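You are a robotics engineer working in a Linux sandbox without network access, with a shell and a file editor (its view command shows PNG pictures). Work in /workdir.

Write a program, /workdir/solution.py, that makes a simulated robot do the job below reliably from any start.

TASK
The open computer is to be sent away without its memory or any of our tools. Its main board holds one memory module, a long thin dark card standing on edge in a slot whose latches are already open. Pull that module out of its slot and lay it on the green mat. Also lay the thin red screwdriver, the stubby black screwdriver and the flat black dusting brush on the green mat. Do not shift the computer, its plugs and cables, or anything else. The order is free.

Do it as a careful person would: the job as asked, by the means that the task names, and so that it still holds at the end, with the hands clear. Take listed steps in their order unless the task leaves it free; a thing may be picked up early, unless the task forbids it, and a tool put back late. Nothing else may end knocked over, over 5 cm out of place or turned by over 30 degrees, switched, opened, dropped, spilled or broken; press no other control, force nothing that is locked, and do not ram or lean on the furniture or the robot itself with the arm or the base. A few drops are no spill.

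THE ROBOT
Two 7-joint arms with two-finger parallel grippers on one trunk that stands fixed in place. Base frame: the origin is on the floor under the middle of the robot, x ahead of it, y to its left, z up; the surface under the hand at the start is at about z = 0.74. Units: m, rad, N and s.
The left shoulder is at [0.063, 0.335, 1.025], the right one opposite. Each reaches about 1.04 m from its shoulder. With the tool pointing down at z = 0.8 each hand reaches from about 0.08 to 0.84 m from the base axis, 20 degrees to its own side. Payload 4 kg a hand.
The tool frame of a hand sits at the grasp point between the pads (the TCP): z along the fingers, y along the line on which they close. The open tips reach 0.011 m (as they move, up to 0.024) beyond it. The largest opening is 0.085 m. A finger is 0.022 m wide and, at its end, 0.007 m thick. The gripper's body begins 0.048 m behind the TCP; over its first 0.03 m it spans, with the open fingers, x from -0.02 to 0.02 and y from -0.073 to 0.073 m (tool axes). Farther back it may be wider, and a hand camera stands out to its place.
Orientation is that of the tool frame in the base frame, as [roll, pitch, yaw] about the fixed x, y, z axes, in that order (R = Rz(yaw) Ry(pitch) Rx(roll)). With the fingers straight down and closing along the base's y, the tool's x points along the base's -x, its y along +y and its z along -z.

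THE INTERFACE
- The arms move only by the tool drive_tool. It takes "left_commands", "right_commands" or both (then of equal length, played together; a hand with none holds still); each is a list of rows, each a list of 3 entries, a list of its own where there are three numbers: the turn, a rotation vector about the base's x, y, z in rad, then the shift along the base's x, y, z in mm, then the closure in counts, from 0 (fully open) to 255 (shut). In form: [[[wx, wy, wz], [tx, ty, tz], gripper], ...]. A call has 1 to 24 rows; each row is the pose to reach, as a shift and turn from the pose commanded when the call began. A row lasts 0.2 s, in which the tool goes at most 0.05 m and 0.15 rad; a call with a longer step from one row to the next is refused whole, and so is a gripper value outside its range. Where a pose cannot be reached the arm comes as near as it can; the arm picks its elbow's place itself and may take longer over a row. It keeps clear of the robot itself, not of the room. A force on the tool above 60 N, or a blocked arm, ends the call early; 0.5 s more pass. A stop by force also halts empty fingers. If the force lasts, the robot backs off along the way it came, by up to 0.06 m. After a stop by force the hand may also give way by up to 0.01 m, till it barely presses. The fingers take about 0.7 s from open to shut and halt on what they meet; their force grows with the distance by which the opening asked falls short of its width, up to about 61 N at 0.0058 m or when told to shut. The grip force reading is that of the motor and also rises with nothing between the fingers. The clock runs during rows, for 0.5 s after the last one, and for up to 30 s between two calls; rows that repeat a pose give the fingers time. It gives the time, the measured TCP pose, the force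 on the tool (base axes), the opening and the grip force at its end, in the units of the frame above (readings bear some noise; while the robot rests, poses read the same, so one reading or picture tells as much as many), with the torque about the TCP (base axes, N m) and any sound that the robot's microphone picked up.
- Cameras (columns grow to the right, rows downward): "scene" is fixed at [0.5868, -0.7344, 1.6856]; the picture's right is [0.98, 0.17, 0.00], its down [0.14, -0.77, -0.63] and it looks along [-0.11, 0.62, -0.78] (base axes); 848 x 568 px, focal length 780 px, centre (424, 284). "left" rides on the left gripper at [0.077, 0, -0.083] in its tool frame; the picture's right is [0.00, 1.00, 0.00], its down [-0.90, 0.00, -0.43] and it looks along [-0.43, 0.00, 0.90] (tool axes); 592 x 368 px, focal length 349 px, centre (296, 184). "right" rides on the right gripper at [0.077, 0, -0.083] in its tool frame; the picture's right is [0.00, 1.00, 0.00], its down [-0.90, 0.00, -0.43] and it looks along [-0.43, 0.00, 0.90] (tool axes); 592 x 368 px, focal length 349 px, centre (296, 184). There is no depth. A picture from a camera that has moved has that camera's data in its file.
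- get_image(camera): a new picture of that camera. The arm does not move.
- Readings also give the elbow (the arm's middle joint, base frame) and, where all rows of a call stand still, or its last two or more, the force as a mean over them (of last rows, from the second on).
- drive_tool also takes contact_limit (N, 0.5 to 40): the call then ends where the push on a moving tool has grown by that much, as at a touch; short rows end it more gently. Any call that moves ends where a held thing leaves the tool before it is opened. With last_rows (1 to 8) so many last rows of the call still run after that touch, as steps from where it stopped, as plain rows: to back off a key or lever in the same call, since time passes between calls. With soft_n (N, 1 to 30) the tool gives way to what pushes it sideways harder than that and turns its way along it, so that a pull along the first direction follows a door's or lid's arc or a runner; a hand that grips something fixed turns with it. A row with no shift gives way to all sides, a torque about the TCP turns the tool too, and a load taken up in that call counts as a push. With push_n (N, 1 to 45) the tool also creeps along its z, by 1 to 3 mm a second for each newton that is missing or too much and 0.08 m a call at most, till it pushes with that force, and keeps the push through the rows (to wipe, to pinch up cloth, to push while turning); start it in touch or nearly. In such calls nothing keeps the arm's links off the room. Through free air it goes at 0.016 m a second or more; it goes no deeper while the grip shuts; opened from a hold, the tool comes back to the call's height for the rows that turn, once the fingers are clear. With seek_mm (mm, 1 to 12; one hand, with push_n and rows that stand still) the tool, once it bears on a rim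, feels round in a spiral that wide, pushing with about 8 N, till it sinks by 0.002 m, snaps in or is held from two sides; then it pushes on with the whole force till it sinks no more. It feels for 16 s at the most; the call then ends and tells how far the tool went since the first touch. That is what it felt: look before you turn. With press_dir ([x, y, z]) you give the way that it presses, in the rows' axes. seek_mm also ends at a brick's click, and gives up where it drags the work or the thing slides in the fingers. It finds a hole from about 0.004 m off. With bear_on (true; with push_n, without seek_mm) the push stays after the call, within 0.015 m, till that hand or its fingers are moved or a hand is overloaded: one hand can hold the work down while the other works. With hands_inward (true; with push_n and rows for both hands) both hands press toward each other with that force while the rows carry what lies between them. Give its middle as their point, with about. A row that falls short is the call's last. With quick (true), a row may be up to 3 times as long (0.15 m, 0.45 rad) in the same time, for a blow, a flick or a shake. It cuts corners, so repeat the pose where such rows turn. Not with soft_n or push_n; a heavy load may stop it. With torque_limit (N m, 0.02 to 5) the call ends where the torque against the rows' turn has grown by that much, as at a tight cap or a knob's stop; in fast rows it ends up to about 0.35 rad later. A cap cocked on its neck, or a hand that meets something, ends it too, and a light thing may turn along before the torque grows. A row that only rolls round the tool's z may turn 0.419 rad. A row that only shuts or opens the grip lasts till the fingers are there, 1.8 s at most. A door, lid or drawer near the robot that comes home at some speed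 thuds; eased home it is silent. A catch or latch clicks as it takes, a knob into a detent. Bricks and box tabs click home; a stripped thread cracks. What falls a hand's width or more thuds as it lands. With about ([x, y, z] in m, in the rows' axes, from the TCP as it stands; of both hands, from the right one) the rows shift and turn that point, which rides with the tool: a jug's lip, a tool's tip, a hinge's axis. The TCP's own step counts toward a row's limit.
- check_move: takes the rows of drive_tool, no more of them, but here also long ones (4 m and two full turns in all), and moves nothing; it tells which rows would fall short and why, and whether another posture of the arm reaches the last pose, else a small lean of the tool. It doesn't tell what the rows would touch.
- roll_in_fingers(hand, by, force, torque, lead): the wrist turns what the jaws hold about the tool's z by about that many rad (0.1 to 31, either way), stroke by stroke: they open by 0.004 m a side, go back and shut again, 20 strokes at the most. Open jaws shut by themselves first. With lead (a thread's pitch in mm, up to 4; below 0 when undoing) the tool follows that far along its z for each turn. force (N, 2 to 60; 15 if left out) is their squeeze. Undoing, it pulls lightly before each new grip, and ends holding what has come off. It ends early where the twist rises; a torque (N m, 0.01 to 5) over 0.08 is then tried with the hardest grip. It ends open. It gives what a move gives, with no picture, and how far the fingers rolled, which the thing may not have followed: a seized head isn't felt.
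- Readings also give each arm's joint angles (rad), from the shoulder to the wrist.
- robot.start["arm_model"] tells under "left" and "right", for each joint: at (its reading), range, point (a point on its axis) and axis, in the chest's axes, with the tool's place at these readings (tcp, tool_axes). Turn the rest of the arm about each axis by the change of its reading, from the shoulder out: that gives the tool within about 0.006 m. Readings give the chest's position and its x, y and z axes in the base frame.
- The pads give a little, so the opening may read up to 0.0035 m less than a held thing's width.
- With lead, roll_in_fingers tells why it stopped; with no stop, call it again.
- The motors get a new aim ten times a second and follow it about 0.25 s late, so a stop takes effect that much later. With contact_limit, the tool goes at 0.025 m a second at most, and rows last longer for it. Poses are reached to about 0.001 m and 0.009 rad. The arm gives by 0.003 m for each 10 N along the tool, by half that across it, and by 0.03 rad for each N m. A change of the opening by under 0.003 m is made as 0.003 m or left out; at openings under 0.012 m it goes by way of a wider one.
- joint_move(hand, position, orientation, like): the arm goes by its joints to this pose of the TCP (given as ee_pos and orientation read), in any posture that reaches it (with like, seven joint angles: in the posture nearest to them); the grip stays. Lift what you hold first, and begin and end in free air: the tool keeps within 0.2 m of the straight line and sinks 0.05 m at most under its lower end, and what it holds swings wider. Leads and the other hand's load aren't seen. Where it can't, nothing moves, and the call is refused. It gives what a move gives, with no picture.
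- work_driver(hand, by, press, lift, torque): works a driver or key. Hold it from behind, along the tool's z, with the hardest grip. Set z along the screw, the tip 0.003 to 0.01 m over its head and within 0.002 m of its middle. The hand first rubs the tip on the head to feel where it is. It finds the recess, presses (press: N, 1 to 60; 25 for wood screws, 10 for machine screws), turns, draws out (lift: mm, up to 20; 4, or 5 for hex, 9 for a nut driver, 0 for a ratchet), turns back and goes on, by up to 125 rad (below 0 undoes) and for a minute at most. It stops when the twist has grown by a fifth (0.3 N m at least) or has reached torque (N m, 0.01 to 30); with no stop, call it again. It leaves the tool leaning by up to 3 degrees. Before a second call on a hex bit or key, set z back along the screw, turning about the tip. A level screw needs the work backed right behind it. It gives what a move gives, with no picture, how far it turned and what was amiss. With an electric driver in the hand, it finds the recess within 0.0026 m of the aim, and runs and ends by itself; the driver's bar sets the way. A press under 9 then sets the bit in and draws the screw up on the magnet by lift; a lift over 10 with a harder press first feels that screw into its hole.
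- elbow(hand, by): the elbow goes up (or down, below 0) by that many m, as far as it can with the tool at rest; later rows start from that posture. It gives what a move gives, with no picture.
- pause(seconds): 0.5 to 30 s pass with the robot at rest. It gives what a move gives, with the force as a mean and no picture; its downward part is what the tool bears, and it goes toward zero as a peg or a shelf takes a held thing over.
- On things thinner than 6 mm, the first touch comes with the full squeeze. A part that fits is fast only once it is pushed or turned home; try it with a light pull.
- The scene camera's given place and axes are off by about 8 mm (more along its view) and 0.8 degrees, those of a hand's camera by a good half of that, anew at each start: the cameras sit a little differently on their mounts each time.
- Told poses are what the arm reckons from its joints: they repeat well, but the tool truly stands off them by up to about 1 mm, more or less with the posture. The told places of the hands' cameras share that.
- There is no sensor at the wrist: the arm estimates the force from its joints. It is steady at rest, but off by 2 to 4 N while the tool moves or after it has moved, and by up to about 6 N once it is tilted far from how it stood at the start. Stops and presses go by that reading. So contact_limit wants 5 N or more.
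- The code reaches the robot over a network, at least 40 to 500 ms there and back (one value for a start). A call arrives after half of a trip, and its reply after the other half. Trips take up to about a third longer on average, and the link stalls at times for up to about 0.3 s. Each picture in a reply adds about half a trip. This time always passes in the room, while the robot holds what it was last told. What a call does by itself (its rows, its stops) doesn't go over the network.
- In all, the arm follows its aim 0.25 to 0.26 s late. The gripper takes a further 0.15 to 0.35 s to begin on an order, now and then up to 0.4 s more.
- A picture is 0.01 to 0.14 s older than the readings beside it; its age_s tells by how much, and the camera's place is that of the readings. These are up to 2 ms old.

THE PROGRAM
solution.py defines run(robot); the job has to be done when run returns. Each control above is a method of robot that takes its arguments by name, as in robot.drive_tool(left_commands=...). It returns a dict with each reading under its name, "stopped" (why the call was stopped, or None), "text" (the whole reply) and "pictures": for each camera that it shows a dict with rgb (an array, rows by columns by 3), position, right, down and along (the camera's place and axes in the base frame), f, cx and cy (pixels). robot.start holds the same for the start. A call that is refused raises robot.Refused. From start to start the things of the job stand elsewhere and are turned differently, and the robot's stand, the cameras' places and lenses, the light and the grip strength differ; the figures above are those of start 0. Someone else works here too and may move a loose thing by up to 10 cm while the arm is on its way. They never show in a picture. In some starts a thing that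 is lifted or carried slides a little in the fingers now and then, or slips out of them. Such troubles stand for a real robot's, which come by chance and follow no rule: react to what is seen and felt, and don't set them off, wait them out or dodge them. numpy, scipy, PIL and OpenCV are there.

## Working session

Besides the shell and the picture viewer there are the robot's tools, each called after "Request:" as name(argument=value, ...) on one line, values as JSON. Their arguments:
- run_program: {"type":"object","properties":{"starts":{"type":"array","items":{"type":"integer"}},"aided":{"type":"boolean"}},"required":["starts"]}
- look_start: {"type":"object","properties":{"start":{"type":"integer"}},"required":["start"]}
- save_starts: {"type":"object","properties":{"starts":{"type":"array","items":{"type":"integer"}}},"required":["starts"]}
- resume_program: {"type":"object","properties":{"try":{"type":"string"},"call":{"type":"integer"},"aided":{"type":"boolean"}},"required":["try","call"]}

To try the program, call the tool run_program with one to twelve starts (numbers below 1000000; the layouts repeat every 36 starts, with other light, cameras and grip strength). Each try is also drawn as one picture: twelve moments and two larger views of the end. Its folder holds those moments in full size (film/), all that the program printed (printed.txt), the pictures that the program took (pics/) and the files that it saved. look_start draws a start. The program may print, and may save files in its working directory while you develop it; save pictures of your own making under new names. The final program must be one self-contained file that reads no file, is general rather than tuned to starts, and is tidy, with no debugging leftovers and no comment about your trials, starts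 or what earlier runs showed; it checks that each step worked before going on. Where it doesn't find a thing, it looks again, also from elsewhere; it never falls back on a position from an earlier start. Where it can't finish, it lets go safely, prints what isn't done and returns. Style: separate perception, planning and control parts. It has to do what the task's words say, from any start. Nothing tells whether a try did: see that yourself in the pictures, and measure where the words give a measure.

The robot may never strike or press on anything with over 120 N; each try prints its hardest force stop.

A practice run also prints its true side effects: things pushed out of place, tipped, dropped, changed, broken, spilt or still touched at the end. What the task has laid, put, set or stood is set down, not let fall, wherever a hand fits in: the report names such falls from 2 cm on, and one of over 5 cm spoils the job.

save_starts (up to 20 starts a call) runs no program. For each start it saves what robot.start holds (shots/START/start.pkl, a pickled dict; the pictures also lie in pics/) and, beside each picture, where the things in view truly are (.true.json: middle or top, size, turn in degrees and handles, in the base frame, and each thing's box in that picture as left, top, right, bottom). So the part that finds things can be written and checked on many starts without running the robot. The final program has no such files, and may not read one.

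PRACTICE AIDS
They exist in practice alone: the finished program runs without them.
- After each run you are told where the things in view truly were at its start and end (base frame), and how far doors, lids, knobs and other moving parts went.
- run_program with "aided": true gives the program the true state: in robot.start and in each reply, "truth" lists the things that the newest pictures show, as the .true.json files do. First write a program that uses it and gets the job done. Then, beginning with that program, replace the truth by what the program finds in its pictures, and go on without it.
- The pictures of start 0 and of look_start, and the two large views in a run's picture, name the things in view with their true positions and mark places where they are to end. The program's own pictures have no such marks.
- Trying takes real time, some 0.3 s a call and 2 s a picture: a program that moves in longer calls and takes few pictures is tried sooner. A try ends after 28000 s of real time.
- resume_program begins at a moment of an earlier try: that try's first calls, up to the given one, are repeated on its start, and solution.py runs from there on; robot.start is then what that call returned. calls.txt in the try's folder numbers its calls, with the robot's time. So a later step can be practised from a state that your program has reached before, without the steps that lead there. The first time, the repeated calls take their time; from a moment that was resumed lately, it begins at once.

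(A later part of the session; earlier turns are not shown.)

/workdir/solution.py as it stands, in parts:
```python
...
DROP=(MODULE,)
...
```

Request:
run_program(starts=[85,86,87,88,89,90,91,108,109,110], aided=true)

```text
start 85: the program ran to its end; ended at 368 s after 129 calls; force stops 0; side effects: memory was dropped, not set down; four gigabyte memory module was let fall 15 cm into its place; picture: runs/011_start85/film.png
truly, at the start (base frame, m): four gigabyte memory module middle [0.511, -0.264, 0.773], turned 0.0 degrees; green antistatic mat top [0.71, 0.17, 0.742], turned 0.0 degrees; small red screwdriver middle [0.445, -0.258, 0.807], turned 0.0 degrees; dusting brush middle [0.68, -0.307, 0.907], turned 71.0 degrees; stubby screwdriver middle [0.411, -0.148, 0.911], turned -10.0 degrees; wrist strap clip middle [0.332, -0.385, 0.86], turned -180.0 degrees; power supply fan middle [0.425, -0.152, 0.822], turned to 0.0 degrees (shut 0.0, open 360.0); eight gigabyte memory module middle [0.6, 0.05, 0.744], turned 2.0 degrees; new coin cell middle [0.65, -0.015, 0.744], turned 0.0 degrees; thumbscrew middle [0.695, -0.015, 0.751], turned 0.0 degrees; power supply rocker switch middle [0.347, -0.124, 0.806], turned to -11.0 degrees (shut -11.0, open 11.0); cooler fan middle [0.445, -0.275, 0.794], turned to -0.0 degrees (shut 0.0, open 360.0); paste spreader middle [0.731, 0.045, 0.744], turned 10.0 degrees; thumbscrew middle [0.725, -0.015, 0.751], turned 0.0 degrees; processor power lead middle [0.456, -0.187, 0.784]; upper rear twist pin of the cooler middle [0.408, -0.238, 0.785], turned to 0.0 degrees (shut 0.0, open 90.0)
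truly, at the end (base frame, m): four gigabyte memory module middle [0.501, -0.263, 0.772], turned 0.0 degrees; green antistatic mat top [0.71, 0.17, 0.742], turned 0.0 degrees; small red screwdriver middle [0.445, -0.257, 0.807], turned 0.0 degrees; dusting brush middle [0.68, -0.307, 0.907], turned 71.0 degrees; stubby screwdriver middle [0.411, -0.148, 0.911], turned -10.0 degrees; wrist strap clip middle [0.332, -0.385, 0.86], turned -180.0 degrees; coiled wrist strap cord middle [0.384, -0.481, 0.756]; buckle and stud of the wrist strap middle [0.478, -0.496, 0.751], turned 0.0 degrees; data plug at the disk middle [0.571, -0.409, 0.826], turned -176.0 degrees; old coin cell middle [0.45, -0.386, 0.759], turned 0.0 degrees; wrapped sata cable middle [0.554, -0.374, 0.816]; antistatic wrist band middle [0.515, -0.496, 0.751], its own corners [[0.485, -0.499, 0.741], [0.485, -0.493, 0.741], [0.485, -0.493, 0.761], [0.485, -0.499, 0.761]], 20% lying open; lower rear twist pin of the cooler middle [0.408, -0.312, 0.785], turned to 0.0 degrees (shut 0.0, open 90.0); yellow disk power wires middle [0.557, -0.358, 0.821]; red disk power wires middle [0.56, -0.358, 0.816]; lower front twist pin of the cooler middle [0.482, -0.312, 0.785], turned to 0.0 degrees (shut 0.0, open 90.0)
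truly, parts that move: power supply fan turns from 0 (shut) to 360 (open) degrees: 0 at the start, 0 to 0 on the way, 0 at the end; power supply rocker switch turns from -11 (shut) to 11 (open) degrees: -11 at the start, -11 to -11 on the way, -11 at the end; cooler fan turns from 0 (shut) to 360 (open) degrees: -0 at the start, -0 to -0 on the way, -0 at the end; upper rear twist pin of the cooler turns from 0 (shut) to 90 (open) degrees: 0 at the start, 0 to 0 on the way, 0 at the end; lower rear twist pin of the cooler turns from 0 (shut) to 90 (open) degrees: 0 at the start, 0 to 0 on the way, 0 at the end; lower front twist pin of the cooler turns from 0 (shut) to 90 (open) degrees: 0 at the start, 0 to 0 on the way, 0 at the end; computer power button slides from 0 (shut) to 2 (open) mm: -0 at the start, -0 to -0 on the way, -0 at the end; upper latch of the outer memory slot turns from 0 (shut) to 28 (open) degrees: 28 at the start, 28 to 28 on the way, 28 at the end
memory module: TEST DROP
memory module: it is nowhere to be seen
NOT DONE: the memory module has not been seen on the mat.

start 86: the program ran to its end; ended at 588 s after 165 calls; force stops 0; side effects: memory was dropped, not set down; four gigabyte memory module was let fall 5 cm into its place; picture: runs/011_start86/film.png
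truly, at the start (base frame, m): four gigabyte memory module middle [0.461, -0.164, 0.773], turned 0.0 degrees; green antistatic mat top [0.66, 0.27, 0.742], turned 0.0 degrees; small red screwdriver middle [0.395, -0.158, 0.807], turned 0.0 degrees; dusting brush middle [0.629, -0.151, 0.907], turned -116.0 degrees; stubby screwdriver middle [0.346, -0.023, 0.911], turned 134.0 degrees; yellow disk power wires middle [0.507, -0.258, 0.821]; wrapped sata cable middle [0.504, -0.274, 0.816]; red disk power wires middle [0.51, -0.258, 0.816]; data plug at the disk middle [0.521, -0.309, 0.826], turned -176.0 degrees; cooler fan middle [0.395, -0.175, 0.794], turned to -0.0 degrees (shut 0.0, open 360.0); grey and black power wires middle [0.494, -0.156, 0.807]; yellow and red power wires middle [0.494, -0.149, 0.808]; red power wires middle [0.494, -0.163, 0.806]; yellow and orange power wires middle [0.495, -0.142, 0.81]; red and black power wires middle [0.495, -0.17, 0.804]; red and black power wires middle [0.495, -0.176, 0.803]
truly, at the end (base frame, m): four gigabyte memory module middle [0.454, -0.162, 0.764], turned 180.0 degrees; green antistatic mat top [0.66, 0.27, 0.742], turned 0.0 degrees; small red screwdriver middle [0.395, -0.157, 0.807], turned 0.0 degrees; dusting brush middle [0.629, -0.151, 0.907], turned -116.0 degrees; stubby screwdriver middle [0.346, -0.023, 0.911], turned 134.0 degrees; coiled wrist strap cord middle [0.334, -0.381, 0.756]; buckle and stud of the wrist strap middle [0.428, -0.396, 0.751], turned 0.0 degrees; antistatic wrist band middle [0.465, -0.396, 0.751], its own corners [[0.435, -0.399, 0.741], [0.435, -0.393, 0.741], [0.435, -0.393, 0.761], [0.435, -0.399, 0.761]], 20% lying open; wrapped sata cable middle [0.504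, -0.274, 0.816]
truly, parts that move: cooler fan turns from 0 (shut) to 360 (open) degrees: -0 at the start, -0 to -0 on the way, 0 at the end; monitor power button slides from 0 (shut) to 2 (open) mm: -0 at the start, -0 to -0 on the way, -0 at the end; power supply fan turns from 0 (shut) to 360 (open) degrees: -0 at the start, -0 to -0 on the way, 0 at the end; upper rear twist pin of the cooler turns from 0 (shut) to 90 (open) degrees: 0 at the start, 0 to 0 on the way, 0 at the end; upper latch of the inner memory slot turns from 0 (shut) to 28 (open) degrees: 28 at the start, 28 to 28 on the way, 28 at the end; upper latch of the outer memory slot turns from 0 (shut) to 28 (open) degrees: 28 at the start, 28 to 28 on the way, 28 at the end; upper front twist pin of the cooler turns from 0 (shut) to 90 (open) degrees: -0 at the start, -0 to -0 on the way, 0 at the end; lower rear twist pin of the cooler turns from 0 (shut) to 90 (open) degrees: 0 at the start, 0 to 0 on the way, 0 at the end
memory module: TEST DROP
memory module: the hand met something on its way down
memory module: the hand met something on its way down
memory module: the hand met something on its way down
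memory module: the hand met something on its way down
memory module: no way to bring it to the mat has been found
NOT DONE: the memory module has not been seen on the mat.

start 87: the program ran to its end; ended at 257 s after 84 calls; force stops 0; side effects: memory was dropped, not set down; four gigabyte memory module was let fall 24 cm into its place; picture: runs/011_start87/film.png
truly, at the start (base frame, m): four gigabyte memory module middle [0.461, -0.264, 0.773], turned 0.0 degrees; green antistatic mat top [0.66, 0.17, 0.742], turned 0.0 degrees; small red screwdriver middle [0.395, -0.258, 0.807], turned 0.0 degrees; dusting brush middle [0.642, -0.298, 0.907], turned -77.0 degrees; stubby screwdriver middle [0.38, -0.12, 0.911], turned 0.0 degrees; wrist strap clip middle [0.282, -0.385, 0.86], turned -180.0 degrees; eight gigabyte memory module middle [0.55, 0.05, 0.744], turned 2.0 degrees; power supply fan middle [0.375, -0.152, 0.822], turned to 0.0 degrees (shut 0.0, open 360.0); power supply rocker switch middle [0.297, -0.124, 0.806], turned to -11.0 degrees (shut -11.0, open 11.0); new coin cell middle [0.6, -0.015, 0.744], turned 0.0 degrees; thumbscrew middle [0.645, -0.015, 0.751], turned 0.0 degrees; cooler fan middle [0.395, -0.275, 0.794], turned to -0.0 degrees (shut 0.0, open 360.0); lower rear twist pin of the cooler middle [0.358, -0.312, 0.785], turned to 0.0 degrees (shut 0.0, open 90.0); yellow disk power wires middle [0.507, -0.358, 0.821]; processor power lead middle [0.406, -0.187, 0.784]; paste spreader middle [0.681, 0.045, 0.744], turned 10.0 degrees
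truly, at the end (base frame, m): four gigabyte memory module middle [0.714, 0.129, 0.744], turned 122.0 degrees; green antistatic mat top [0.66, 0.17, 0.742], turned 0.0 degrees; small red screwdriver middle [0.395, -0.257, 0.807], turned 0.0 degrees; dusting brush middle [0.642, -0.298, 0.907], turned -77.0 degrees; stubby screwdriver middle [0.38, -0.12, 0.911], turned 0.0 degrees; wrist strap clip middle [0.282, -0.385, 0.86], turned -180.0 degrees; coiled wrist strap cord middle [0.334, -0.481, 0.756]; buckle and stud of the wrist strap middle [0.428, -0.496, 0.751], turned 0.0 degrees; wrapped sata cable middle [0.504, -0.374, 0.816]; yellow disk power wires middle [0.507, -0.358, 0.821]; antistatic wrist band middle [0.465, -0.496, 0.751], its own corners [[0.435, -0.499, 0.741], [0.435, -0.493, 0.741], [0.435, -0.493, 0.761], [0.435, -0.499, 0.761]], 20% lying open; red disk power wires middle [0.51, -0.358, 0.816]; lower rear twist pin of the cooler middle [0.358, -0.312, 0.785], turned to 0.0 degrees (shut 0.0, open 90.0); lower front twist pin of the cooler middle [0.432, -0.312, 0.785], turned to 0.0 degrees (shut 0.0, open 90.0); lower latch of the inner memory slot middle [0.451, -0.341, 0.768], turned to 28.0 degrees (shut 0.0, open 28.0); lower latch of the outer memory slot middle [0.461, -0.341, 0.768], turned to 28.0 degrees (shut 0.0, open 28.0)
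truly, parts that move: power supply fan turns from 0 (shut) to 360 (open) degrees: 0 at the start, 0 to 0 on the way, -0 at the end; power supply rocker switch turns from -11 (shut) to 11 (open) degrees: -11 at the start, -11 to -11 on the way, -11 at the end; cooler fan turns from 0 (shut) to 360 (open) degrees: -0 at the start, -0 to -0 on the way, -0 at the end; lower rear twist pin of the cooler turns from 0 (shut) to 90 (open) degrees: 0 at the start, 0 to 0 on the way, 0 at the end; upper rear twist pin of the cooler turns from 0 (shut) to 90 (open) degrees: 0 at the start, 0 to 0 on the way, 0 at the end; lower front twist pin of the cooler turns from 0 (shut) to 90 (open) degrees: 0 at the start, 0 to 0 on the way, 0 at the end; monitor power button slides from 0 (shut) to 2 (open) mm: -0 at the start, -0 to -0 on the way, -0 at the end; catch of the main power plug turns from 0 (shut) to 16 (open) degrees: -0 at the start, -0 to -0 on the way, -0 at the end
memory module: TEST DROP
The memory module lies on the mat.

start 88: the program ran to its end; ended at 573 s after 160 calls; force stops 0; side effects: none; picture: runs/011_start88/film.png
truly, at the start (base frame, m): four gigabyte memory module middle [0.461, -0.214, 0.773], turned 0.0 degrees; green antistatic mat top [0.66, 0.22, 0.742], turned 0.0 degrees; small red screwdriver middle [0.395, -0.208, 0.807], turned 0.0 degrees; dusting brush middle [0.611, -0.172, 0.907], turned 98.0 degrees; stubby screwdriver middle [0.402, -0.077, 0.911], turned 158.0 degrees; wrist strap clip middle [0.282, -0.335, 0.86], turned -180.0 degrees; cooler fan middle [0.395, -0.225, 0.794], turned to -0.0 degrees (shut 0.0, open 360.0); yellow disk power wires middle [0.507, -0.308, 0.821]; fan lead middle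 [0.436, -0.208, 0.793]; power supply fan middle [0.375, -0.102, 0.822], turned to -0.0 degrees (shut 0.0, open 360.0); red disk power wires middle [0.51, -0.308, 0.816]; yellow and red power wires middle [0.494, -0.199, 0.808]; yellow and orange power wires middle [0.495, -0.192, 0.81]; grey and black power wires middle [0.494, -0.206, 0.807]; wrapped sata cable middle [0.504, -0.324, 0.816]; red power wires middle [0.494, -0.213, 0.806]
truly, at the end (base frame, m): four gigabyte memory module middle [0.452, -0.211, 0.764], turned 180.0 degrees; green antistatic mat top [0.66, 0.22, 0.742], turned 0.0 degrees; small red screwdriver middle [0.395, -0.207, 0.807], turned -1.0 degrees; dusting brush middle [0.611, -0.172, 0.907], turned 98.0 degrees; stubby screwdriver middle [0.402, -0.077, 0.911], turned 158.0 degrees; wrist strap clip middle [0.282, -0.335, 0.86], turned -180.0 degrees; coiled wrist strap cord middle [0.334, -0.431, 0.756]; buckle and stud of the wrist strap middle [0.428, -0.446, 0.751], turned 0.0 degrees; antistatic wrist band middle [0.465, -0.446, 0.751], its own corners [[0.435, -0.449, 0.741], [0.435, -0.443, 0.741], [0.435, -0.443, 0.761], [0.435, -0.449, 0.761]], 20% lying open; wrapped sata cable middle [0.504, -0.324, 0.816]; old coin cell middle [0.4, -0.336, 0.759], turned 0.0 degrees; yellow disk power wires middle [0.508, -0.307, 0.815]; red disk power wires middle [0.511, -0.308, 0.814]; lower rear twist pin of the cooler middle [0.358, -0.262, 0.785], turned to 0.0 degrees (shut 0.0, open 90.0)
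truly, parts that move: cooler fan turns from 0 (shut) to 360 (open) degrees: -0 at the start, -1.3 to -0 on the way, -1.3 at the end; power supply fan turns from 0 (shut) to 360 (open) degrees: -0 at the start, -0 to -0 on the way, -0 at the end; lower rear twist pin of the cooler turns from 0 (shut) to 90 (open) degrees: 0 at the start, 0 to 0 on the way, 0 at the end; monitor power button slides from 0 (shut) to 2 (open) mm: -0 at the start, -0 to -0 on the way, -0 at the end; power supply rocker switch turns from -11 (shut) to 11 (open) degrees: -11 at the start, -11 to -11 on the way, -11 at the end; lower front twist pin of the cooler turns from 0 (shut) to 90 (open) degrees: 0 at the start, 0 to 0 on the way, 0 at the end; catch of the main power plug turns from 0 (shut) to 16 (open) degrees: -0 at the start, -0 to -0 on the way, -0 at the end; upper latch of the outer memory slot turns from 0 (shut) to 28 (open) degrees: 28 at the start, 28 to 28 on the way, 28 at the end
memory module: stopped in row 11 (left hand): the held thing left the tool; the commanded pose is now the measured one
memory module: the hand met something on its way down
memory module: the hand met something on its way down
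memory module: the hand met something on its way down
memory module: the hand met something on its way down
memory module: no way to bring it to the mat has been found
NOT DONE: the memory module has not been seen on the mat.

start 89: the program ran to its end; ended at 561 s after 157 calls; force stops 0; side effects: memory was dropped, not set down; four gigabyte memory module was let fall 13 cm into its place; picture: runs/011_start89/film.png
truly, at the start (base frame, m): four gigabyte memory module middle [0.411, -0.263, 0.773], turned 0.0 degrees; green antistatic mat top [0.61, 0.17, 0.742], turned 0.0 degrees; small red screwdriver middle [0.345, -0.257, 0.807], turned 0.0 degrees; dusting brush middle [0.595, -0.156, 0.908], turned -78.0 degrees; stubby screwdriver middle [0.336, -0.119, 0.911], turned 134.0 degrees; yellow disk power wires middle [0.457, -0.358, 0.821]; red disk power wires middle [0.46, -0.358, 0.816]; wrapped sata cable middle [0.454, -0.374, 0.816]; data plug at the disk middle [0.471, -0.409, 0.826], turned -176.0 degrees; grey and black power wires middle [0.444, -0.256, 0.807]; red power wires middle [0.444, -0.263, 0.806]; yellow and red power wires middle [0.444, -0.249, 0.808]; red and black power wires middle [0.445, -0.27, 0.804]; yellow and orange power wires middle [0.445, -0.242, 0.81]; red and black power wires middle [0.445, -0.276, 0.803]; yellow and black power wires middle [0.445, -0.245, 0.808]
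truly, at the end (base frame, m): four gigabyte memory module middle [0.411, -0.271, 0.765], turned 16.0 degrees; green antistatic mat top [0.61, 0.17, 0.742], turned 0.0 degrees; small red screwdriver middle [0.345, -0.257, 0.807], turned 0.0 degrees; dusting brush middle [0.595, -0.156, 0.908], turned -78.0 degrees; stubby screwdriver middle [0.336, -0.119, 0.911], turned 134.0 degrees; wrist strap clip middle [0.232, -0.385, 0.86], turned -180.0 degrees; wrapped sata cable middle [0.454, -0.374, 0.816]; coiled wrist strap cord middle [0.284, -0.481, 0.756]; yellow disk power wires middle [0.457, -0.358, 0.821]; buckle and stud of the wrist strap middle [0.378, -0.496, 0.751], turned 0.0 degrees; red disk power wires middle [0.46, -0.358, 0.816]; antistatic wrist band middle [0.415, -0.496, 0.751], its own corners [[0.385, -0.499, 0.741], [0.385, -0.493, 0.741], [0.385, -0.493, 0.761], [0.385, -0.499, 0.761]], 20% lying open; old coin cell middle [0.35, -0.386, 0.759], turned 0.0 degrees; fitted hard disk middle [0.55, -0.399, 0.818], turned 179.0 degrees; lower rear twist pin of the cooler middle [0.308, -0.312, 0.785], turned to 0.0 degrees (shut 0.0, open 90.0); lower front twist pin of the cooler middle [0.382, -0.312, 0.785], turned to 0.0 degrees (shut 0.0, open 90.0)
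truly, parts that move: lower front twist pin of the cooler turns from 0 (shut) to 90 (open) degrees: 0 at the start, 0 to 0 on the way, 0 at the end; lower latch of the inner memory slot turns from 0 (shut) to 28 (open) degrees: 28 at the start, 28 to 28 on the way, 28 at the end; lower latch of the outer memory slot turns from 0 (shut) to 28 (open) degrees: 28 at the start, 28 to 28 on the way, 28 at the end; monitor power button slides from 0 (shut) to 2 (open) mm: -0 at the start, -0 to -0 on the way, -0 at the end; power supply fan turns from 0 (shut) to 360 (open) degrees: -0 at the start, -0 to -0 on the way, 0 at the end; lower rear twist pin of the cooler turns from 0 (shut) to 90 (open) degrees: 0 at the start, 0 to 0 on the way, 0 at the end; power supply rocker switch turns from -11 (shut) to 11 (open) degrees: -11 at the start, -11 to -11 on the way, -11 at the end; cooler fan turns from 0 (shut) to 360 (open) degrees: -0 at the start, -0 to -0 on the way, -0 at the end
memory module: TEST DROP
memory module: the hand met something on its way down
memory module: the hand met something on its way down
memory module: the hand met something on its way down
memory module: no way to bring it to the mat has been found
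NOT DONE: the memory module has not been seen on the mat.

start 90: the program ran to its end; ended at 553 s after 157 calls; force stops 0; side effects: memory was dropped, not set down; four gigabyte memory module was let fall 21 cm into its place; picture: runs/011_start90/film.png
truly, at the start (base frame, m): four gigabyte memory module middle [0.461, -0.214, 0.773], turned 0.0 degrees; green antistatic mat top [0.66, 0.22, 0.742], turned 0.0 degrees; small red screwdriver middle [0.395, -0.208, 0.807], turned 0.0 degrees; dusting brush middle [0.631, -0.115, 0.907], turned -111.0 degrees; stubby screwdriver middle [0.357, -0.075, 0.911], turned -138.0 degrees; wrist strap clip middle [0.282, -0.335, 0.86], turned -180.0 degrees; yellow disk power wires middle [0.507, -0.308, 0.821]; cooler fan middle [0.395, -0.225, 0.794], turned to -0.0 degrees (shut 0.0, open 360.0); wrapped sata cable middle [0.504, -0.324, 0.816]; red disk power wires middle [0.51, -0.308, 0.816]; lower rear twist pin of the cooler middle [0.358, -0.262, 0.785], turned to 0.0 degrees (shut 0.0, open 90.0); data plug at the disk middle [0.521, -0.359, 0.826], turned -176.0 degrees; fan lead middle [0.436, -0.208, 0.793]; power supply fan middle [0.375, -0.102, 0.822], turned to -0.0 degrees (shut 0.0, open 360.0); grey and black power wires middle [0.494, -0.206, 0.807]; yellow and red power wires middle [0.494, -0.199, 0.808]
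truly, at the end (base frame, m): four gigabyte memory module middle [0.455, -0.214, 0.765], turned 3.0 degrees; green antistatic mat top [0.66, 0.22, 0.742], turned 0.0 degrees; small red screwdriver middle [0.395, -0.207, 0.807], turned 0.0 degrees; dusting brush middle [0.631, -0.115, 0.907], turned -111.0 degrees; stubby screwdriver middle [0.357, -0.075, 0.911], turned -138.0 degrees; wrist strap clip middle [0.282, -0.335, 0.86], turned -180.0 degrees; coiled wrist strap cord middle [0.334, -0.431, 0.756]; buckle and stud of the wrist strap middle [0.428, -0.446, 0.751], turned 0.0 degrees; data plug at the disk middle [0.521, -0.359, 0.826], turned -176.0 degrees; antistatic wrist band middle [0.465, -0.446, 0.751], its own corners [[0.435, -0.449, 0.741], [0.435, -0.443, 0.741], [0.435, -0.443, 0.761], [0.435, -0.449, 0.761]], 20% lying open; wrapped sata cable middle [0.504, -0.324, 0.816]; yellow disk power wires middle [0.507, -0.308, 0.821]; old coin cell middle [0.4, -0.336, 0.759], turned 0.0 degrees; red disk power wires middle [0.51, -0.308, 0.816]; lower rear twist pin of the cooler middle [0.358, -0.262, 0.785], turned to 0.0 degrees (shut 0.0, open 90.0)
truly, parts that move: cooler fan turns from 0 (shut) to 360 (open) degrees: -0 at the start, -0 to -0 on the way, -0 at the end; lower rear twist pin of the cooler turns from 0 (shut) to 90 (open) degrees: 0 at the start, 0 to 0 on the way, 0 at the end; power supply fan turns from 0 (shut) to 360 (open) degrees: -0 at the start, -0 to -0 on the way, 0 at the end; monitor power button slides from 0 (shut) to 2 (open) mm: -0 at the start, -0 to -0 on the way, -0 at the end; power supply rocker switch turns from -11 (shut) to 11 (open) degrees: -11 at the start, -11 to -11 on the way, -11 at the end;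 lower front twist pin of the cooler turns from 0 (shut) to 90 (open) degrees: 0 at the start, 0 to 0 on the way, 0 at the end; catch of the main power plug turns from 0 (shut) to 16 (open) degrees: -0 at the start, -0 to -0 on the way, -0 at the end; upper latch of the outer memory slot turns from 0 (shut) to 28 (open) degrees: 28 at the start, 28 to 28 on the way, 28 at the end
memory module: TEST DROP
memory module: the hand met something on its way down
memory module: the hand met something on its way down
memory module: the hand met something on its way down
memory module: no way to bring it to the mat has been found
NOT DONE: the memory module has not been seen on the mat.

start 91: the program ran to its end; ended at 574 s after 169 calls; force stops 0; side effects: memory was dropped, not set down; four gigabyte memory module was let fall 14 cm into its place; picture: runs/011_start91/film.png
truly, at the start (base frame, m): four gigabyte memory module middle [0.461, -0.213, 0.773], turned 0.0 degrees; green antistatic mat top [0.66, 0.22, 0.742], turned 0.0 degrees; small red screwdriver middle [0.395, -0.208, 0.807], turned 0.0 degrees; dusting brush middle [0.636, -0.228, 0.909], turned -57.0 degrees; stubby screwdriver middle [0.403, -0.101, 0.911], turned 6.0 degrees; wrist strap clip middle [0.282, -0.335, 0.86], turned -180.0 degrees; yellow disk power wires middle [0.507, -0.308, 0.821]; power supply fan middle [0.375, -0.102, 0.822], turned to -0.0 degrees (shut 0.0, open 360.0); cooler fan middle [0.395, -0.225, 0.794], turned to -0.0 degrees (shut 0.0, open 360.0); yellow and orange power wires middle [0.495, -0.192, 0.81]; yellow and red power wires middle [0.494, -0.199, 0.808]; grey and black power wires middle [0.494, -0.206, 0.807]; red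 power wires middle [0.494, -0.213, 0.806]; yellow and black power wires middle [0.495, -0.195, 0.808]; black and brown power wires middle [0.494, -0.202, 0.806]; red and black power wires middle [0.495, -0.22, 0.804]
truly, at the end (base frame, m): four gigabyte memory module middle [0.462, -0.214, 0.765], turned 5.0 degrees; green antistatic mat top [0.66, 0.22, 0.742], turned 0.0 degrees; small red screwdriver middle [0.395, -0.208, 0.807], turned 0.0 degrees; dusting brush middle [0.636, -0.228, 0.909], turned -57.0 degrees; stubby screwdriver middle [0.403, -0.101, 0.911], turned 6.0 degrees; wrist strap clip middle [0.282, -0.335, 0.86], turned -179.0 degrees; coiled wrist strap cord middle [0.334, -0.431, 0.756]; buckle and stud of the wrist strap middle [0.428, -0.446, 0.751], turned 0.0 degrees; antistatic wrist band middle [0.465, -0.446, 0.751], its own corners [[0.435, -0.449, 0.741], [0.435, -0.443, 0.741], [0.435, -0.443, 0.761], [0.435, -0.449, 0.761]], 20% lying open; wrapped sata cable middle [0.505, -0.324, 0.816]; yellow disk power wires middle [0.507, -0.308, 0.821]; old coin cell middle [0.4, -0.336, 0.759], turned 0.0 degrees; red disk power wires middle [0.51, -0.308, 0.816]; lower rear twist pin of the cooler middle [0.358, -0.263, 0.785], turned to 0.0 degrees (shut 0.0, open 90.0)
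truly, parts that move: power supply fan turns from 0 (shut) to 360 (open) degrees: -0 at the start, -0 to -0 on the way, 0 at the end; cooler fan turns from 0 (shut) to 360 (open) degrees: -0 at the start, -0 to -0 on the way, -0 at the end; lower rear twist pin of the cooler turns from 0 (shut) to 90 (open) degrees: 0 at the start, 0 to 0 on the way, 0 at the end; monitor power button slides from 0 (shut) to 2 (open) mm: -0 at the start, -0 to -0 on the way, -0 at the end; power supply rocker switch turns from -11 (shut) to 11 (open) degrees: -11 at the start, -11 to -11 on the way, -11 at the end; lower front twist pin of the cooler turns from 0 (shut) to 90 (open) degrees: 0 at the start, 0 to 0 on the way, 0 at the end; lower latch of the outer memory slot turns from 0 (shut) to 28 (open) degrees: 28 at the start, 28 to 28 on the way, 28 at the end; catch of the main power plug turns from 0 (shut) to 16 (open) degrees: -0 at the start, -0 to -0 on the way, -0 at the end
memory module: TEST DROP
memory module: the hand met something on its way down
memory module: the hand met something on its way down
memory module: the hand met something on its way down
memory module: the hand met something on its way down
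memory module: the hand met something on its way down
memory module: no way to bring it to the mat has been found
NOT DONE: the memory module has not been seen on the mat.

start 108: the program ran to its end; ended at 419 s after 160 calls; force stops 0; side effects: none; picture: runs/011_start108/film.png
truly, at the start (base frame, m): four gigabyte memory module middle [0.511, -0.264, 0.773], turned 0.0 degrees; green antistatic mat top [0.71, 0.17, 0.742], turned 0.0 degrees; small red screwdriver middle [0.445, -0.258, 0.807], turned 0.0 degrees; dusting brush middle [0.686, -0.318, 0.909], turned 68.0 degrees; stubby screwdriver middle [0.385, -0.129, 0.911], turned -105.0 degrees; wrist strap clip middle [0.332, -0.385, 0.86], turned -180.0 degrees; yellow disk power wires middle [0.557, -0.358, 0.821]; wrapped sata cable middle [0.554, -0.374, 0.816]; power supply fan middle [0.425, -0.152, 0.822], turned to -0.0 degrees (shut 0.0, open 360.0); data plug at the disk middle [0.571, -0.409, 0.826], turned -176.0 degrees; red disk power wires middle [0.56, -0.358, 0.816]; cooler fan middle [0.445, -0.275, 0.794], turned to -0.0 degrees (shut 0.0, open 360.0); lower rear twist pin of the cooler middle [0.408, -0.312, 0.785], turned to 0.0 degrees (shut 0.0, open 90.0); lower front twist pin of the cooler middle [0.482, -0.312, 0.785], turned to 0.0 degrees (shut 0.0, open 90.0); fan lead middle [0.486, -0.258, 0.793]; red and black power wires middle [0.545, -0.276, 0.803]
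truly, at the end (base frame, m): four gigabyte memory module middle [0.507, -0.264, 0.775], turned 0.0 degrees; green antistatic mat top [0.71, 0.17, 0.742], turned 0.0 degrees; small red screwdriver middle [0.445, -0.258, 0.807], turned 0.0 degrees; dusting brush middle [0.686, -0.318, 0.909], turned 68.0 degrees; stubby screwdriver middle [0.385, -0.129, 0.911], turned -105.0 degrees; wrist strap clip middle [0.332, -0.385, 0.86], turned -180.0 degrees; coiled wrist strap cord middle [0.384, -0.481, 0.756]; buckle and stud of the wrist strap middle [0.478, -0.496, 0.751], turned 0.0 degrees; old coin cell middle [0.45, -0.386, 0.759], turned 0.0 degrees; wrapped sata cable middle [0.554, -0.374, 0.816]; antistatic wrist band middle [0.515, -0.496, 0.751], its own corners [[0.485, -0.499, 0.741], [0.485, -0.493, 0.741], [0.485, -0.493, 0.761], [0.485, -0.499, 0.761]], 20% lying open; lower rear twist pin of the cooler middle [0.408, -0.312, 0.785], turned to 0.0 degrees (shut 0.0, open 90.0); yellow disk power wires middle [0.557, -0.358, 0.821]; red disk power wires middle [0.56, -0.358, 0.816]; lower front twist pin of the cooler middle [0.482, -0.312, 0.785], turned to 0.0 degrees (shut 0.0, open 90.0); cooler fan middle [0.445, -0.275, 0.794], turned to -0.0 degrees (shut 0.0, open 360.0)
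truly, parts that move: power supply fan turns from 0 (shut) to 360 (open) degrees: -0 at the start, -0 to -0 on the way, -0 at the end; cooler fan turns from 0 (shut) to 360 (open) degrees: -0 at the start, -0 to -0 on the way, -0 at the end; lower rear twist pin of the cooler turns from 0 (shut) to 90 (open) degrees: 0 at the start, 0 to 0 on the way, 0 at the end; lower front twist pin of the cooler turns from 0 (shut) to 90 (open) degrees: 0 at the start, 0 to 0 on the way, 0 at the end; power supply rocker switch turns from -11 (shut) to 11 (open) degrees: -11 at the start, -11 to -11 on the way, -11 at the end; upper rear twist pin of the cooler turns from 0 (shut) to 90 (open) degrees: 0 at the start, 0 to 0 on the way, 0 at the end; computer power button slides from 0 (shut) to 2 (open) mm: -0 at the start, -0 to -0 on the way, -0 at the end; upper latch of the outer memory slot turns from 0 (shut) to 28 (open) degrees: 28 at the start, 28 to 28 on the way, 28 at the end
memory module: TEST DROP
memory module: it is nowhere to be seen
NOT DONE: the memory module has not been seen on the mat.

start 109: the program ran to its end; ended at 614 s after 178 calls; force stops 0; side effects: memory was dropped, not set down; four gigabyte memory module was let fall 23 cm into its place; picture: runs/011_start109/film.png
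truly, at the start (base frame, m): four gigabyte memory module middle [0.461, -0.214, 0.773], turned 0.0 degrees; green antistatic mat top [0.66, 0.22, 0.742], turned 0.0 degrees; small red screwdriver middle [0.395, -0.208, 0.807], turned 0.0 degrees; dusting brush middle [0.617, -0.149, 0.907], turned 95.0 degrees; stubby screwdriver middle [0.37, -0.057, 0.911], turned 21.0 degrees; power supply fan middle [0.375, -0.102, 0.822], turned to 0.0 degrees (shut 0.0, open 360.0); wrist strap clip middle [0.282, -0.335, 0.86], turned -180.0 degrees; power supply rocker switch middle [0.297, -0.074, 0.806], turned to -11.0 degrees (shut -11.0, open 11.0); eight gigabyte memory module middle [0.55, 0.1, 0.744], turned 2.0 degrees; processor power lead middle [0.406, -0.137, 0.784]; new coin cell middle [0.6, 0.035, 0.744], turned 0.0 degrees; yellow disk power wires middle [0.507, -0.308, 0.821]; cooler fan middle [0.395, -0.225, 0.794], turned to -0.0 degrees (shut 0.0, open 360.0); red disk power wires middle [0.51, -0.308, 0.816]; wrapped sata cable middle [0.504, -0.324, 0.816]; upper latch of the inner memory slot middle [0.451, -0.136, 0.768], turned to 28.0 degrees (shut 0.0, open 28.0)
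truly, at the end (base frame, m): four gigabyte memory module middle [0.511, -0.094, 0.756], turned 90.0 degrees; green antistatic mat top [0.66, 0.22, 0.742], turned 0.0 degrees; small red screwdriver middle [0.395, -0.208, 0.807], turned 0.0 degrees; dusting brush middle [0.617, -0.149, 0.907], turned 96.0 degrees; stubby screwdriver middle [0.37, -0.057, 0.911], turned 20.0 degrees; wrist strap clip middle [0.282, -0.335, 0.86], turned -180.0 degrees; coiled wrist strap cord middle [0.334, -0.431, 0.756]; buckle and stud of the wrist strap middle [0.428, -0.446, 0.751], turned 0.0 degrees; antistatic wrist band middle [0.465, -0.446, 0.751], its own corners [[0.435, -0.449, 0.741], [0.435, -0.443, 0.741], [0.435, -0.443, 0.761], [0.435, -0.449, 0.761]], 20% lying open; wrapped sata cable middle [0.504, -0.324, 0.816]; yellow disk power wires middle [0.507, -0.308, 0.821]; old coin cell middle [0.4, -0.336, 0.759], turned 0.0 degrees; red disk power wires middle [0.51, -0.308, 0.816]; lower rear twist pin of the cooler middle [0.358, -0.262, 0.785], turned to 0.0 degrees (shut 0.0, open 90.0)
truly, parts that move: power supply fan turns from 0 (shut) to 360 (open) degrees: 0 at the start, 0 to 0 on the way, 0 at the end; power supply rocker switch turns from -11 (shut) to 11 (open) degrees: -11 at the start, -11 to -11 on the way, -11 at the end; cooler fan turns from 0 (shut) to 360 (open) degrees: -0 at the start, -0 to -0 on the way, -0 at the end; upper latch of the inner memory slot turns from 0 (shut) to 28 (open) degrees: 28 at the start, 28 to 28 on the way, 28 at the end; lower rear twist pin of the cooler turns from 0 (shut) to 90 (open) degrees: 0 at the start, 0 to 0 on the way, 0 at the end; monitor power button slides from 0 (shut) to 2 (open) mm: -0 at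 the start, -0 to -0 on the way, -0 at the end; lower front twist pin of the cooler turns from 0 (shut) to 90 (open) degrees: 0 at the start, 0 to 0 on the way, 0 at the end; catch of the main power plug turns from 0 (shut) to 16 (open) degrees: -0 at the start, -0 to -0 on the way, -0 at the end
memory module: TEST DROP
memory module: the hand met something on its way down
memory module: the hand met something on its way down
memory module: the hand met something on its way down
memory module: the hand met something on its way down
memory module: the hand met something on its way down
memory module: no way to bring it to the mat has been found
NOT DONE: the memory module has not been seen on the mat.

start 110: the program ran to its end; ended at 525 s after 160 calls; force stops 0; side effects: memory was dropped, not set down; four gigabyte memory module was let fall 17 cm into its place; picture: runs/011_start110/film.png
truly, at the start (base frame, m): four gigabyte memory module middle [0.461, -0.214, 0.773], turned 0.0 degrees; green antistatic mat top [0.66, 0.22, 0.742], turned 0.0 degrees; small red screwdriver middle [0.395, -0.208, 0.807], turned 0.0 degrees; dusting brush middle [0.624, -0.134, 0.907], turned 115.0 degrees; stubby screwdriver middle [0.371, -0.087, 0.911], turned 5.0 degrees; power supply fan middle [0.375, -0.102, 0.822], turned to -0.0 degrees (shut 0.0, open 360.0); yellow and orange power wires middle [0.495, -0.192, 0.81]; yellow disk power wires middle [0.507, -0.308, 0.821]; yellow and red power wires middle [0.494, -0.199, 0.808]; grey and black power wires middle [0.494, -0.206, 0.807]; cooler fan middle [0.395, -0.225, 0.794], turned to -0.0 degrees (shut 0.0, open 360.0); yellow and black power wires middle [0.495, -0.195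, 0.808]; red power wires middle [0.494, -0.213, 0.806]; black and brown power wires middle [0.494, -0.202, 0.806]; red and black power wires middle [0.495, -0.22, 0.804]; purple and black power wires middle [0.494, -0.209, 0.805]
truly, at the end (base frame, m): four gigabyte memory module middle [0.465, -0.219, 0.765], turned 17.0 degrees; green antistatic mat top [0.66, 0.22, 0.742], turned 0.0 degrees; small red screwdriver middle [0.395, -0.207, 0.807], turned 1.0 degrees; dusting brush middle [0.624, -0.134, 0.907], turned 115.0 degrees; stubby screwdriver middle [0.371, -0.087, 0.911], turned 5.0 degrees; wrist strap clip middle [0.282, -0.335, 0.86], turned -179.0 degrees; coiled wrist strap cord middle [0.334, -0.431, 0.756]; buckle and stud of the wrist strap middle [0.428, -0.446, 0.751], turned 0.0 degrees; antistatic wrist band middle [0.465, -0.446, 0.751], its own corners [[0.435, -0.449, 0.741], [0.435, -0.443, 0.741], [0.435, -0.443, 0.761], [0.435, -0.449, 0.761]], 20% lying open; wrapped sata cable middle [0.504, -0.324, 0.816]; yellow disk power wires middle [0.507, -0.308, 0.821]; old coin cell middle [0.4, -0.336, 0.759], turned 0.0 degrees; red disk power wires middle [0.51, -0.308, 0.816]; lower rear twist pin of the cooler middle [0.358, -0.262, 0.785], turned to 0.0 degrees (shut 0.0, open 90.0)
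truly, parts that move: power supply fan turns from 0 (shut) to 360 (open) degrees: -0 at the start, -0 to -0 on the way, -0 at the end; cooler fan turns from 0 (shut) to 360 (open) degrees: -0 at the start, -0 to 0.7 on the way, 0.7 at the end; lower rear twist pin of the cooler turns from 0 (shut) to 90 (open) degrees: 0 at the start, 0 to 0 on the way, 0 at the end; monitor power button slides from 0 (shut) to 2 (open) mm: -0 at the start, -0 to -0 on the way, -0 at the end; upper latch of the inner memory slot turns from 0 (shut) to 28 (open) degrees: 28 at the start, 28 to 28 on the way, 28 at the end; upper latch of the outer memory slot turns from 0 (shut) to 28 (open) degrees: 28 at the start, 28 to 28 on the way, 28 at the end; lower front twist pin of the cooler turns from 0 (shut) to 90 (open) degrees: 0 at the start, 0 to 0 on the way, 0 at the end; catch of the main power plug turns from 0 (shut) to 16 (open) degrees: -0 at the start, -0 to -0 on the way, -0 at the end
memory module: TEST DROP
memory module: the fingers shut to 0 mm
memory module: the hand met something on its way down
memory module: the hand met something on its way down
memory module: no way to bring it to the mat has been found
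NOT DONE: the memory module has not been seen on the mat.
```

```bash
cd /workdir/dev; cat > lb <<'E'
#!/bin/bash
# briefest log: from the first loss on
awk '/TEST DROP|left the tool/{on=1} !on{next} /TRUTH/{sub(/ *TRUTH [a-z ]*/,"TRUE "); print} /^located/{sub(/located [a-z ]*/,"seen "); l=$0} /^plan/{p=$0} /^-- pick/{print l; print "  "p} /^plan None/{print l; print} /^  [0-9].*(stopped|hand\))/{sub(/ q \[[^]]*\]/,""); sub(/ stopped.*/,""); sub(/^ *[0-9.]* drive/,"     "); print} /^>>/{if($0!~/met something/)print substr($0,1,70)}' /workdir/runs/$1/log.txt
E
chmod +x lb; for s in 86 88 89 90 91 110 109; do echo "## $s"; ./lb 011_start$s; done; for s in 85 108; do ./lg 011_start$s 150 | tail -22 | head -9; done
```

```text
## 86
>> memory module: TEST DROP
TRUE [0.454, -0.162, 0.764] 180.0 90 [0.762, 0.766]
seen [0.4547, -0.1625, 0.7637] yaw -90 sl 0 r -2
  plan l 32.0 cost 32.6 crowd 26.4 deep 25@-3,22,23 at -56,5,20 z0.784 Z -25,-26,-93 Y -97,0,26 op 39,30
      l [0.4601, -0.1064, 0.7973] F [1.6, 1.3, -0.2] op 0.0391 0.1 {'contact_limit': 6}
seen [0.4547, -0.1625, 0.7632] yaw -90 sl -0 r -0
  plan l 28.4 cost 28.9 crowd 21.6 deep 15@-19,29,-23 at -52,5,19 z0.782 Z -26,-8,-96 Y 97,0,-26 op 34,30
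      l [0.4606, -0.1102, 0.7998] F [1.0, 0.6, 0.5] op 0.0341 0.1 {'contact_limit': 6}
seen [0.4548, -0.1624, 0.7629] yaw -90 sl -0 r -1
  plan r 32.6 cost 32.0 crowd 24.7 deep 28@11,-15,19 at 56,2,24 z0.787 Z -11,24,-97 Y 91,42,0 op 61,30
      r [0.4571, -0.2175, 0.8078] F [3.1, 0.4, 1.6] op 0.0612 0.6 {'contact_limit': 6}
seen [0.4548, -0.1626, 0.7627] yaw -90 sl -0 r -1
  plan l 30.0 cost 30.5 crowd 18.4 deep 15@12,-35,-15 at -46,0,23 z0.786 Z 0,18,-98 Y -100,0,0 op 34,30
      l [0.4551, -0.1174, 0.7948] F [1.0, -0.2, 2.7] op 0.0336 0.1 {'contact_limit': 6}
>> memory module: no way to bring it to the mat has been found
>> NOT DONE: the memory module has not been seen on the mat.
## 88
      l [0.4599, -0.1723, 0.8301] F [0.6, -0.7, -3.4] op 0.0 41.0 
>> memory module: stopped in row 11 (left hand): the held thing left t
TRUE [0.452, -0.211, 0.764] 180.0 90 [0.762, 0.766]
seen [0.4524, -0.2111, 0.7629] yaw -92 sl 0 r -0
  plan r 33.1 cost 32.6 crowd 24.9 deep 27@-18,54,-25 at 57,3,24 z0.787 Z -14,31,-94 Y 92,39,0 op 61,30
      r [0.4544, -0.2683, 0.8019] F [1.5, 1.7, -0.9] op 0.0611 0.2 {'contact_limit': 6}
seen [0.4523, -0.211, 0.7633] yaw -92 sl 0 r -0
  plan r 33.1 cost 32.5 crowd 25.7 deep 28@-6,20,19 at 54,2,24 z0.787 Z -7,16,-99 Y -92,-39,0 op 61,30
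      r [0.4522, -0.265, 0.8011] F [-2.0, 0.3, -2.2] op 0.0611 0.1 {'contact_limit': 6}
seen [0.4524, -0.2111, 0.7633] yaw -92 sl -0 r 0
  plan r 34.8 cost 34.3 crowd 30.5 deep 32@11,-17,23 at 26,0,24 z0.787 Z 1,35,-94 Y 100,-3,0 op 39,30
      r [0.4518, -0.2367, 0.825] F [2.0, 1.9, -1.3] op 0.0389 0.1 {'contact_limit': 6}
seen [0.4524, -0.2114, 0.7654] yaw -92 sl 0 r 0
  plan l 33.6 cost 34.1 crowd 29.5 deep 32@11,22,23 at -48,0,23 z0.788 Z 0,8,-100 Y -100,3,0 op 39,30
      l [0.4538, -0.1638, 0.8074] F [-0.6, -0.5, 0.2] op 0.0393 0.1 {'contact_limit': 6}
>> memory module: no way to bring it to the mat has been found
>> NOT DONE: the memory module has not been seen on the mat.
## 89
>> memory module: TEST DROP
TRUE [0.411, -0.271, 0.765] 16.0 83 [0.761, 0.768]
seen [0.411, -0.2706, 0.7642] yaw 106 sl 0 r -1
  plan r 20.4 cost 19.9 crowd 11.6 deep 9@-3,-33,21 at -42,4,19 z0.783 Z 19,14,-97 Y 73,64,24 op 52,30
      r [0.4187, -0.312, 0.7984] F [-1.2, 1.2, 2.9] op 0.0525 0.0 {'contact_limit': 6}
seen [0.411, -0.2707, 0.7644] yaw 106 sl 0 r -1
  plan r 21.5 cost 21.1 crowd 12.7 deep 9@106,-22,-70 at -42,4,19 z0.783 Z 19,14,-97 Y -73,-64,-24 op 52,30
      r [0.4187, -0.3118, 0.7985] F [-1.1, 0.1, 3.1] op 0.0525 0.3 {'contact_limit': 6}
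seen [0.4096, -0.2721, 0.7637] yaw 106 sl 0 r -0
  plan l 26.6 cost 27.1 crowd 19.8 deep 21@-18,-38,-15 at -42,0,24 z0.788 Z 9,-32,-94 Y -96,-27,0 op 39,30
      l [0.4215, -0.3122, 0.8076] F [0.0, -0.1, 3.1] op 0.039 0.0 {'contact_limit': 6}
>> memory module: no way to bring it to the mat has been found
>> NOT DONE: the memory module has not been seen on the mat.
## 90
>> memory module: TEST DROP
TRUE [0.455, -0.214, 0.765] 3.0 84 [0.761, 0.768]
seen [0.4535, -0.214, 0.7638] yaw 93 sl 0 r -1
  plan r 16.3 cost 15.8 crowd 7.1 deep 8@-19,61,-27 at -56,3,20 z0.784 Z 13,24,-96 Y 85,47,23 op 61,30
      r [0.4539, -0.2689, 0.7861] F [-0.2, 0.3, -1.3] op 0.0612 0.1 {'contact_limit': 6}
seen [0.4533, -0.2136, 0.7628] yaw 93 sl -0 r -2
  plan l 30.4 cost 30.9 crowd 27.1 deep 33@9,-34,16 at 50,-1,22 z0.784 Z 0,0,-100 Y -100,-6,0 op 48,30
      l [0.4512, -0.1636, 0.8107] F [-0.6, -0.1, 3.2] op 0.0479 0.0 {'contact_limit': 6}
seen [0.4536, -0.2139, 0.7635] yaw 93 sl -0 r -1
  plan r 28.2 cost 27.7 crowd 20.8 deep 24@-11,30,19 at -54,-2,23 z0.787 Z -8,15,-98 Y -88,-48,0 op 61,30
      r [0.4592, -0.267, 0.8025] F [-2.3, -0.8, -2.2] op 0.0612 0.2 {'contact_limit': 6}
>> memory module: no way to bring it to the mat has been found
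>> NOT DONE: the memory module has not been seen on the mat.
## 91
>> memory module: TEST DROP
TRUE [0.462, -0.214, 0.765] 5.0 82 [0.761, 0.769]
seen [0.462, -0.2139, 0.764] yaw 96 sl -0 r -2
  plan r 17.0 cost 16.4 crowd 7.5 deep 5@-13,56,-25 at -54,3,20 z0.784 Z 17,17,-97 Y 83,50,23 op 52,30
      r [0.4624, -0.2672, 0.793] F [-2.3, 0.7, 0.6] op 0.0525 0.1 {'contact_limit': 6}
seen [0.462, -0.2138, 0.764] yaw 95 sl -0 r -3
  plan r 18.2 cost 17.0 crowd 8.4 deep 4@3,33,21 at -52,3,19 z0.783 Z 21,10,-97 Y -83,-50,-23 op 52,30
      r [0.4615, -0.265, 0.791] F [-2.0, -0.5, 1.4] op 0.0525 0.3 {'contact_limit': 6}
seen [0.462, -0.2139, 0.7645] yaw 95 sl -0 r -1
  plan r 24.7 cost 24.2 crowd 7.2 deep 4@0,-33,21 at -54,3,20 z0.784 Z 17,17,-97 Y 83,50,23 op 52,30
      r [0.4628, -0.2678, 0.7991] F [-1.0, -2.8, 0.1] op 0.0525 0.8 {'contact_limit': 6}
seen [0.4619, -0.214, 0.7642] yaw 95 sl -0 r -3
  plan r 26.4 cost 25.4 crowd 8.5 deep 4@0,33,21 at -52,3,19 z0.783 Z 21,10,-97 Y -83,-50,-23 op 52,30
      r [0.462, -0.2664, 0.8014] F [-0.7, 0.8, 0.5] op 0.0525 0.1 {'contact_limit': 6}
seen [0.4621, -0.214, 0.7639] yaw 95 sl -0 r -5
  plan r 34.2 cost 33.7 crowd 6.3 deep 7@-19,56,-25 at -56,1,22 z0.785 Z 12,25,-96 Y 83,50,23 op 52,30
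      r [0.464, -0.2701, 0.8027] F [-0.9, -1.3, 1.4] op 0.0525 0.4 {'contact_limit': 6}
>> memory module: no way to bring it to the mat has been found
>> NOT DONE: the memory module has not been seen on the mat.
## 110
>> memory module: TEST DROP
TRUE [0.464, -0.219, 0.765] 16.0 81 [0.76, 0.77]
seen [0.462, -0.2189, 0.7666] yaw 112 sl -0 r -0
  plan l 24.4 cost 24.9 crowd 17.2 deep 17@-18,-41,-15 at -46,5,19 z0.786 Z 30,-7,-95 Y -90,-36,-26 op 34,30
      l [0.4735, -0.2629, 0.7914] F [1.5, 0.0, 1.9] op 0.0336 0.1 {'contact_limit': 6}
>> memory module: the fingers shut to 0 mm
seen [0.4637, -0.2192, 0.7645] yaw 112 sl -0 r -2
  plan r 28.8 cost 26.7 crowd 17.0 deep 14@19,-34,-23 at -44,8,15 z0.779 Z 39,35,-85 Y 80,33,50 op 32,28
      r [0.4729, -0.2626, 0.7929] F [-0.9, -0.9, 3.6] op 0.0319 0.0 {'contact_limit': 6}
seen [0.4627, -0.2193, 0.7666] yaw 113 sl -0 r -3
  plan l 30.2 cost 30.7 crowd 27.3 deep 29@8,17,23 at 48,-1,22 z0.788 Z -3,8,-100 Y -92,-40,0 op 39,30
      l [0.4441, -0.1756, 0.817] F [0.7, -0.3, 2.3] op 0.0391 0.0 {'contact_limit': 6}
>> memory module: no way to bring it to the mat has been found
>> NOT DONE: the memory module has not been seen on the mat.
## 109
>> memory module: TEST DROP
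TRUE [0.511, -0.095, 0.756] 90.0 89 [0.749, 0.764]
seen [0.511, -0.0936, 0.7558] yaw -74 sl 4 r -2
  plan r 34.6 cost 34.0 crowd 24.4 deep 32@84,-22,-70 at -13,-1,21 z0.775 Z -9,38,-92 Y 72,66,20 op 52,30
      r [0.5093, -0.0782, 0.7887] F [2.3, -0.4, -0.9] op 0.0521 0.0 {'contact_limit': 6}
seen [0.5107, -0.0944, 0.7564] yaw -74 sl 5 r -1
  plan l 34.1 cost 34.5 crowd 27.4 deep 28@-11,25,19 at 34,-3,24 z0.783 Z 19,-27,-94 Y -76,-65,4 op 61,30
      l [0.5157, -0.1263, 0.8045] F [-3.3, -0.9, 2.5] op 0.0617 1.2 {'contact_limit': 6}
seen [0.5108, -0.0943, 0.7562] yaw -74 sl 5 r -1
  plan l 40.5 cost 41.0 crowd 33.0 deep 34@-11,30,19 at 12,0,22 z0.779 Z 2,-8,-100 Y -76,-65,4 op 61,30
      l [0.5137, -0.1038, 0.8108] F [-1.6, 0.2, 1.8] op 0.0612 0.2 {'contact_limit': 6}
seen [0.511, -0.0936, 0.7566] yaw -74 sl 4 r -2
  plan r 40.2 cost 39.7 crowd 30.8 deep 39@20,-69,-40 at 10,-6,19 z0.777 Z 13,41,-90 Y 92,29,26 op 34,30
      r [0.5098, -0.1021, 0.8066] F [0.9, 2.8, 2.0] op 0.0331 0.1 {'contact_limit': 6}
seen [0.5109, -0.0936, 0.7568] yaw -74 sl 4 r -1
  plan r 43.3 cost 42.7 crowd 31.1 deep 36@7,-73,-48 at 12,-6,20 z0.777 Z 9,48,-87 Y -92,-29,-26 op 34,30
      r [0.5098, -0.1035, 0.8076] F [-1.4, 1.8, 0.9] op 0.0341 0.0 {'contact_limit': 6}
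>> memory module: no way to bring it to the mat has been found
>> NOT DONE: the memory module has not been seen on the mat.
mounts [[-1.5, 1.6, 5.2, -7.5, -0.6, 1.1], [4.5, -3.2, -4.0, -0.2, -1.3, -8.1]] mat [0.726 0.181 0.742] 0.124
standing 0.74 [0.5105, -0.264, 0.7741] yaw 90 sl 0 r 90 | 0.22 [0.4439, -0.273, 0.7919] yaw 89 sl 0 r 90 | 0.22 [0.4439, -0.272, 0.7919] yaw 90 sl 0 r
-- close memory module
standing 0.86 [0.5102, -0.262, 0.773] yaw 90 sl 0 r 90 | 0.86 [0.5102, -0.261, 0.773] yaw 90 sl 0 r 90 | 0.29 [0.4438, -0.2671, 0.7939] yaw 89 sl 0 r 
located memory module [0.5102, -0.262, 0.773] yaw 90 sl 0 r 90
plan r 3.8 cost 3.6 crowd 2.0 deep 2@19,-35,-22 at 40,24,0 z0.797 Z 0,0,-100 Y -100,0,0 op 10,3 F
-- pick memory module
>> memory module: TEST DROP
-- close memory module
-- far memory module
standing 0.19 [0.445, -0.2681, 0.7931] yaw 90 sl 0 r 90 | 0.18 [0.445, -0.271, 0.7931] yaw 90 sl 0 r 90 | 0.07 [0.4938, -0.2712, 0.7781] yaw 101 sl 0 
search 0.31 [0.4253, -0.1525, 0.8942] yaw -179 sl 0 r 8 | 0.26 [0.6363, -0.3161, 0.8709] yaw -90 sl 0 r -6 | 0.25 [0.3453, -0.2413, 0.9022] yaw -89 sl
-- resurvey
mounts [[0.7, -0.8, 9.3, 1.0, 4.4, -10.2], [-2.6, 0.0, 2.4, 7.5, -1.5, 5.3]] mat [0.727 0.181 0.742] 0.124
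standing 0.63 [0.5043, -0.2631, 0.7746] yaw 90 sl 0 r 90 | 0.63 [0.5043, -0.2631, 0.7746] yaw 90 sl 0 r 90 | 0.63 [0.5044, -0.2621, 0.7746] yaw 90 sl 
search 0.72 [0.5999, 0.0502, 0.7429] yaw 90 sl -0 r 0 | 0.44 [0.5998, 0.0222, 0.7428] yaw 90 sl -0 r 0 | 0.37 [0.4256, -0.0885, 0.8961] yaw -0 sl -0 r
-- close memory module
standing 0.36 [0.5045, -0.2603, 0.7767] yaw 89 sl 0 r 90 | 0.25 [0.4447, -0.2691, 0.7932] yaw 89 sl 0 r 90 | 0.25 [0.4447, -0.2691, 0.7932] yaw 89 sl 
```

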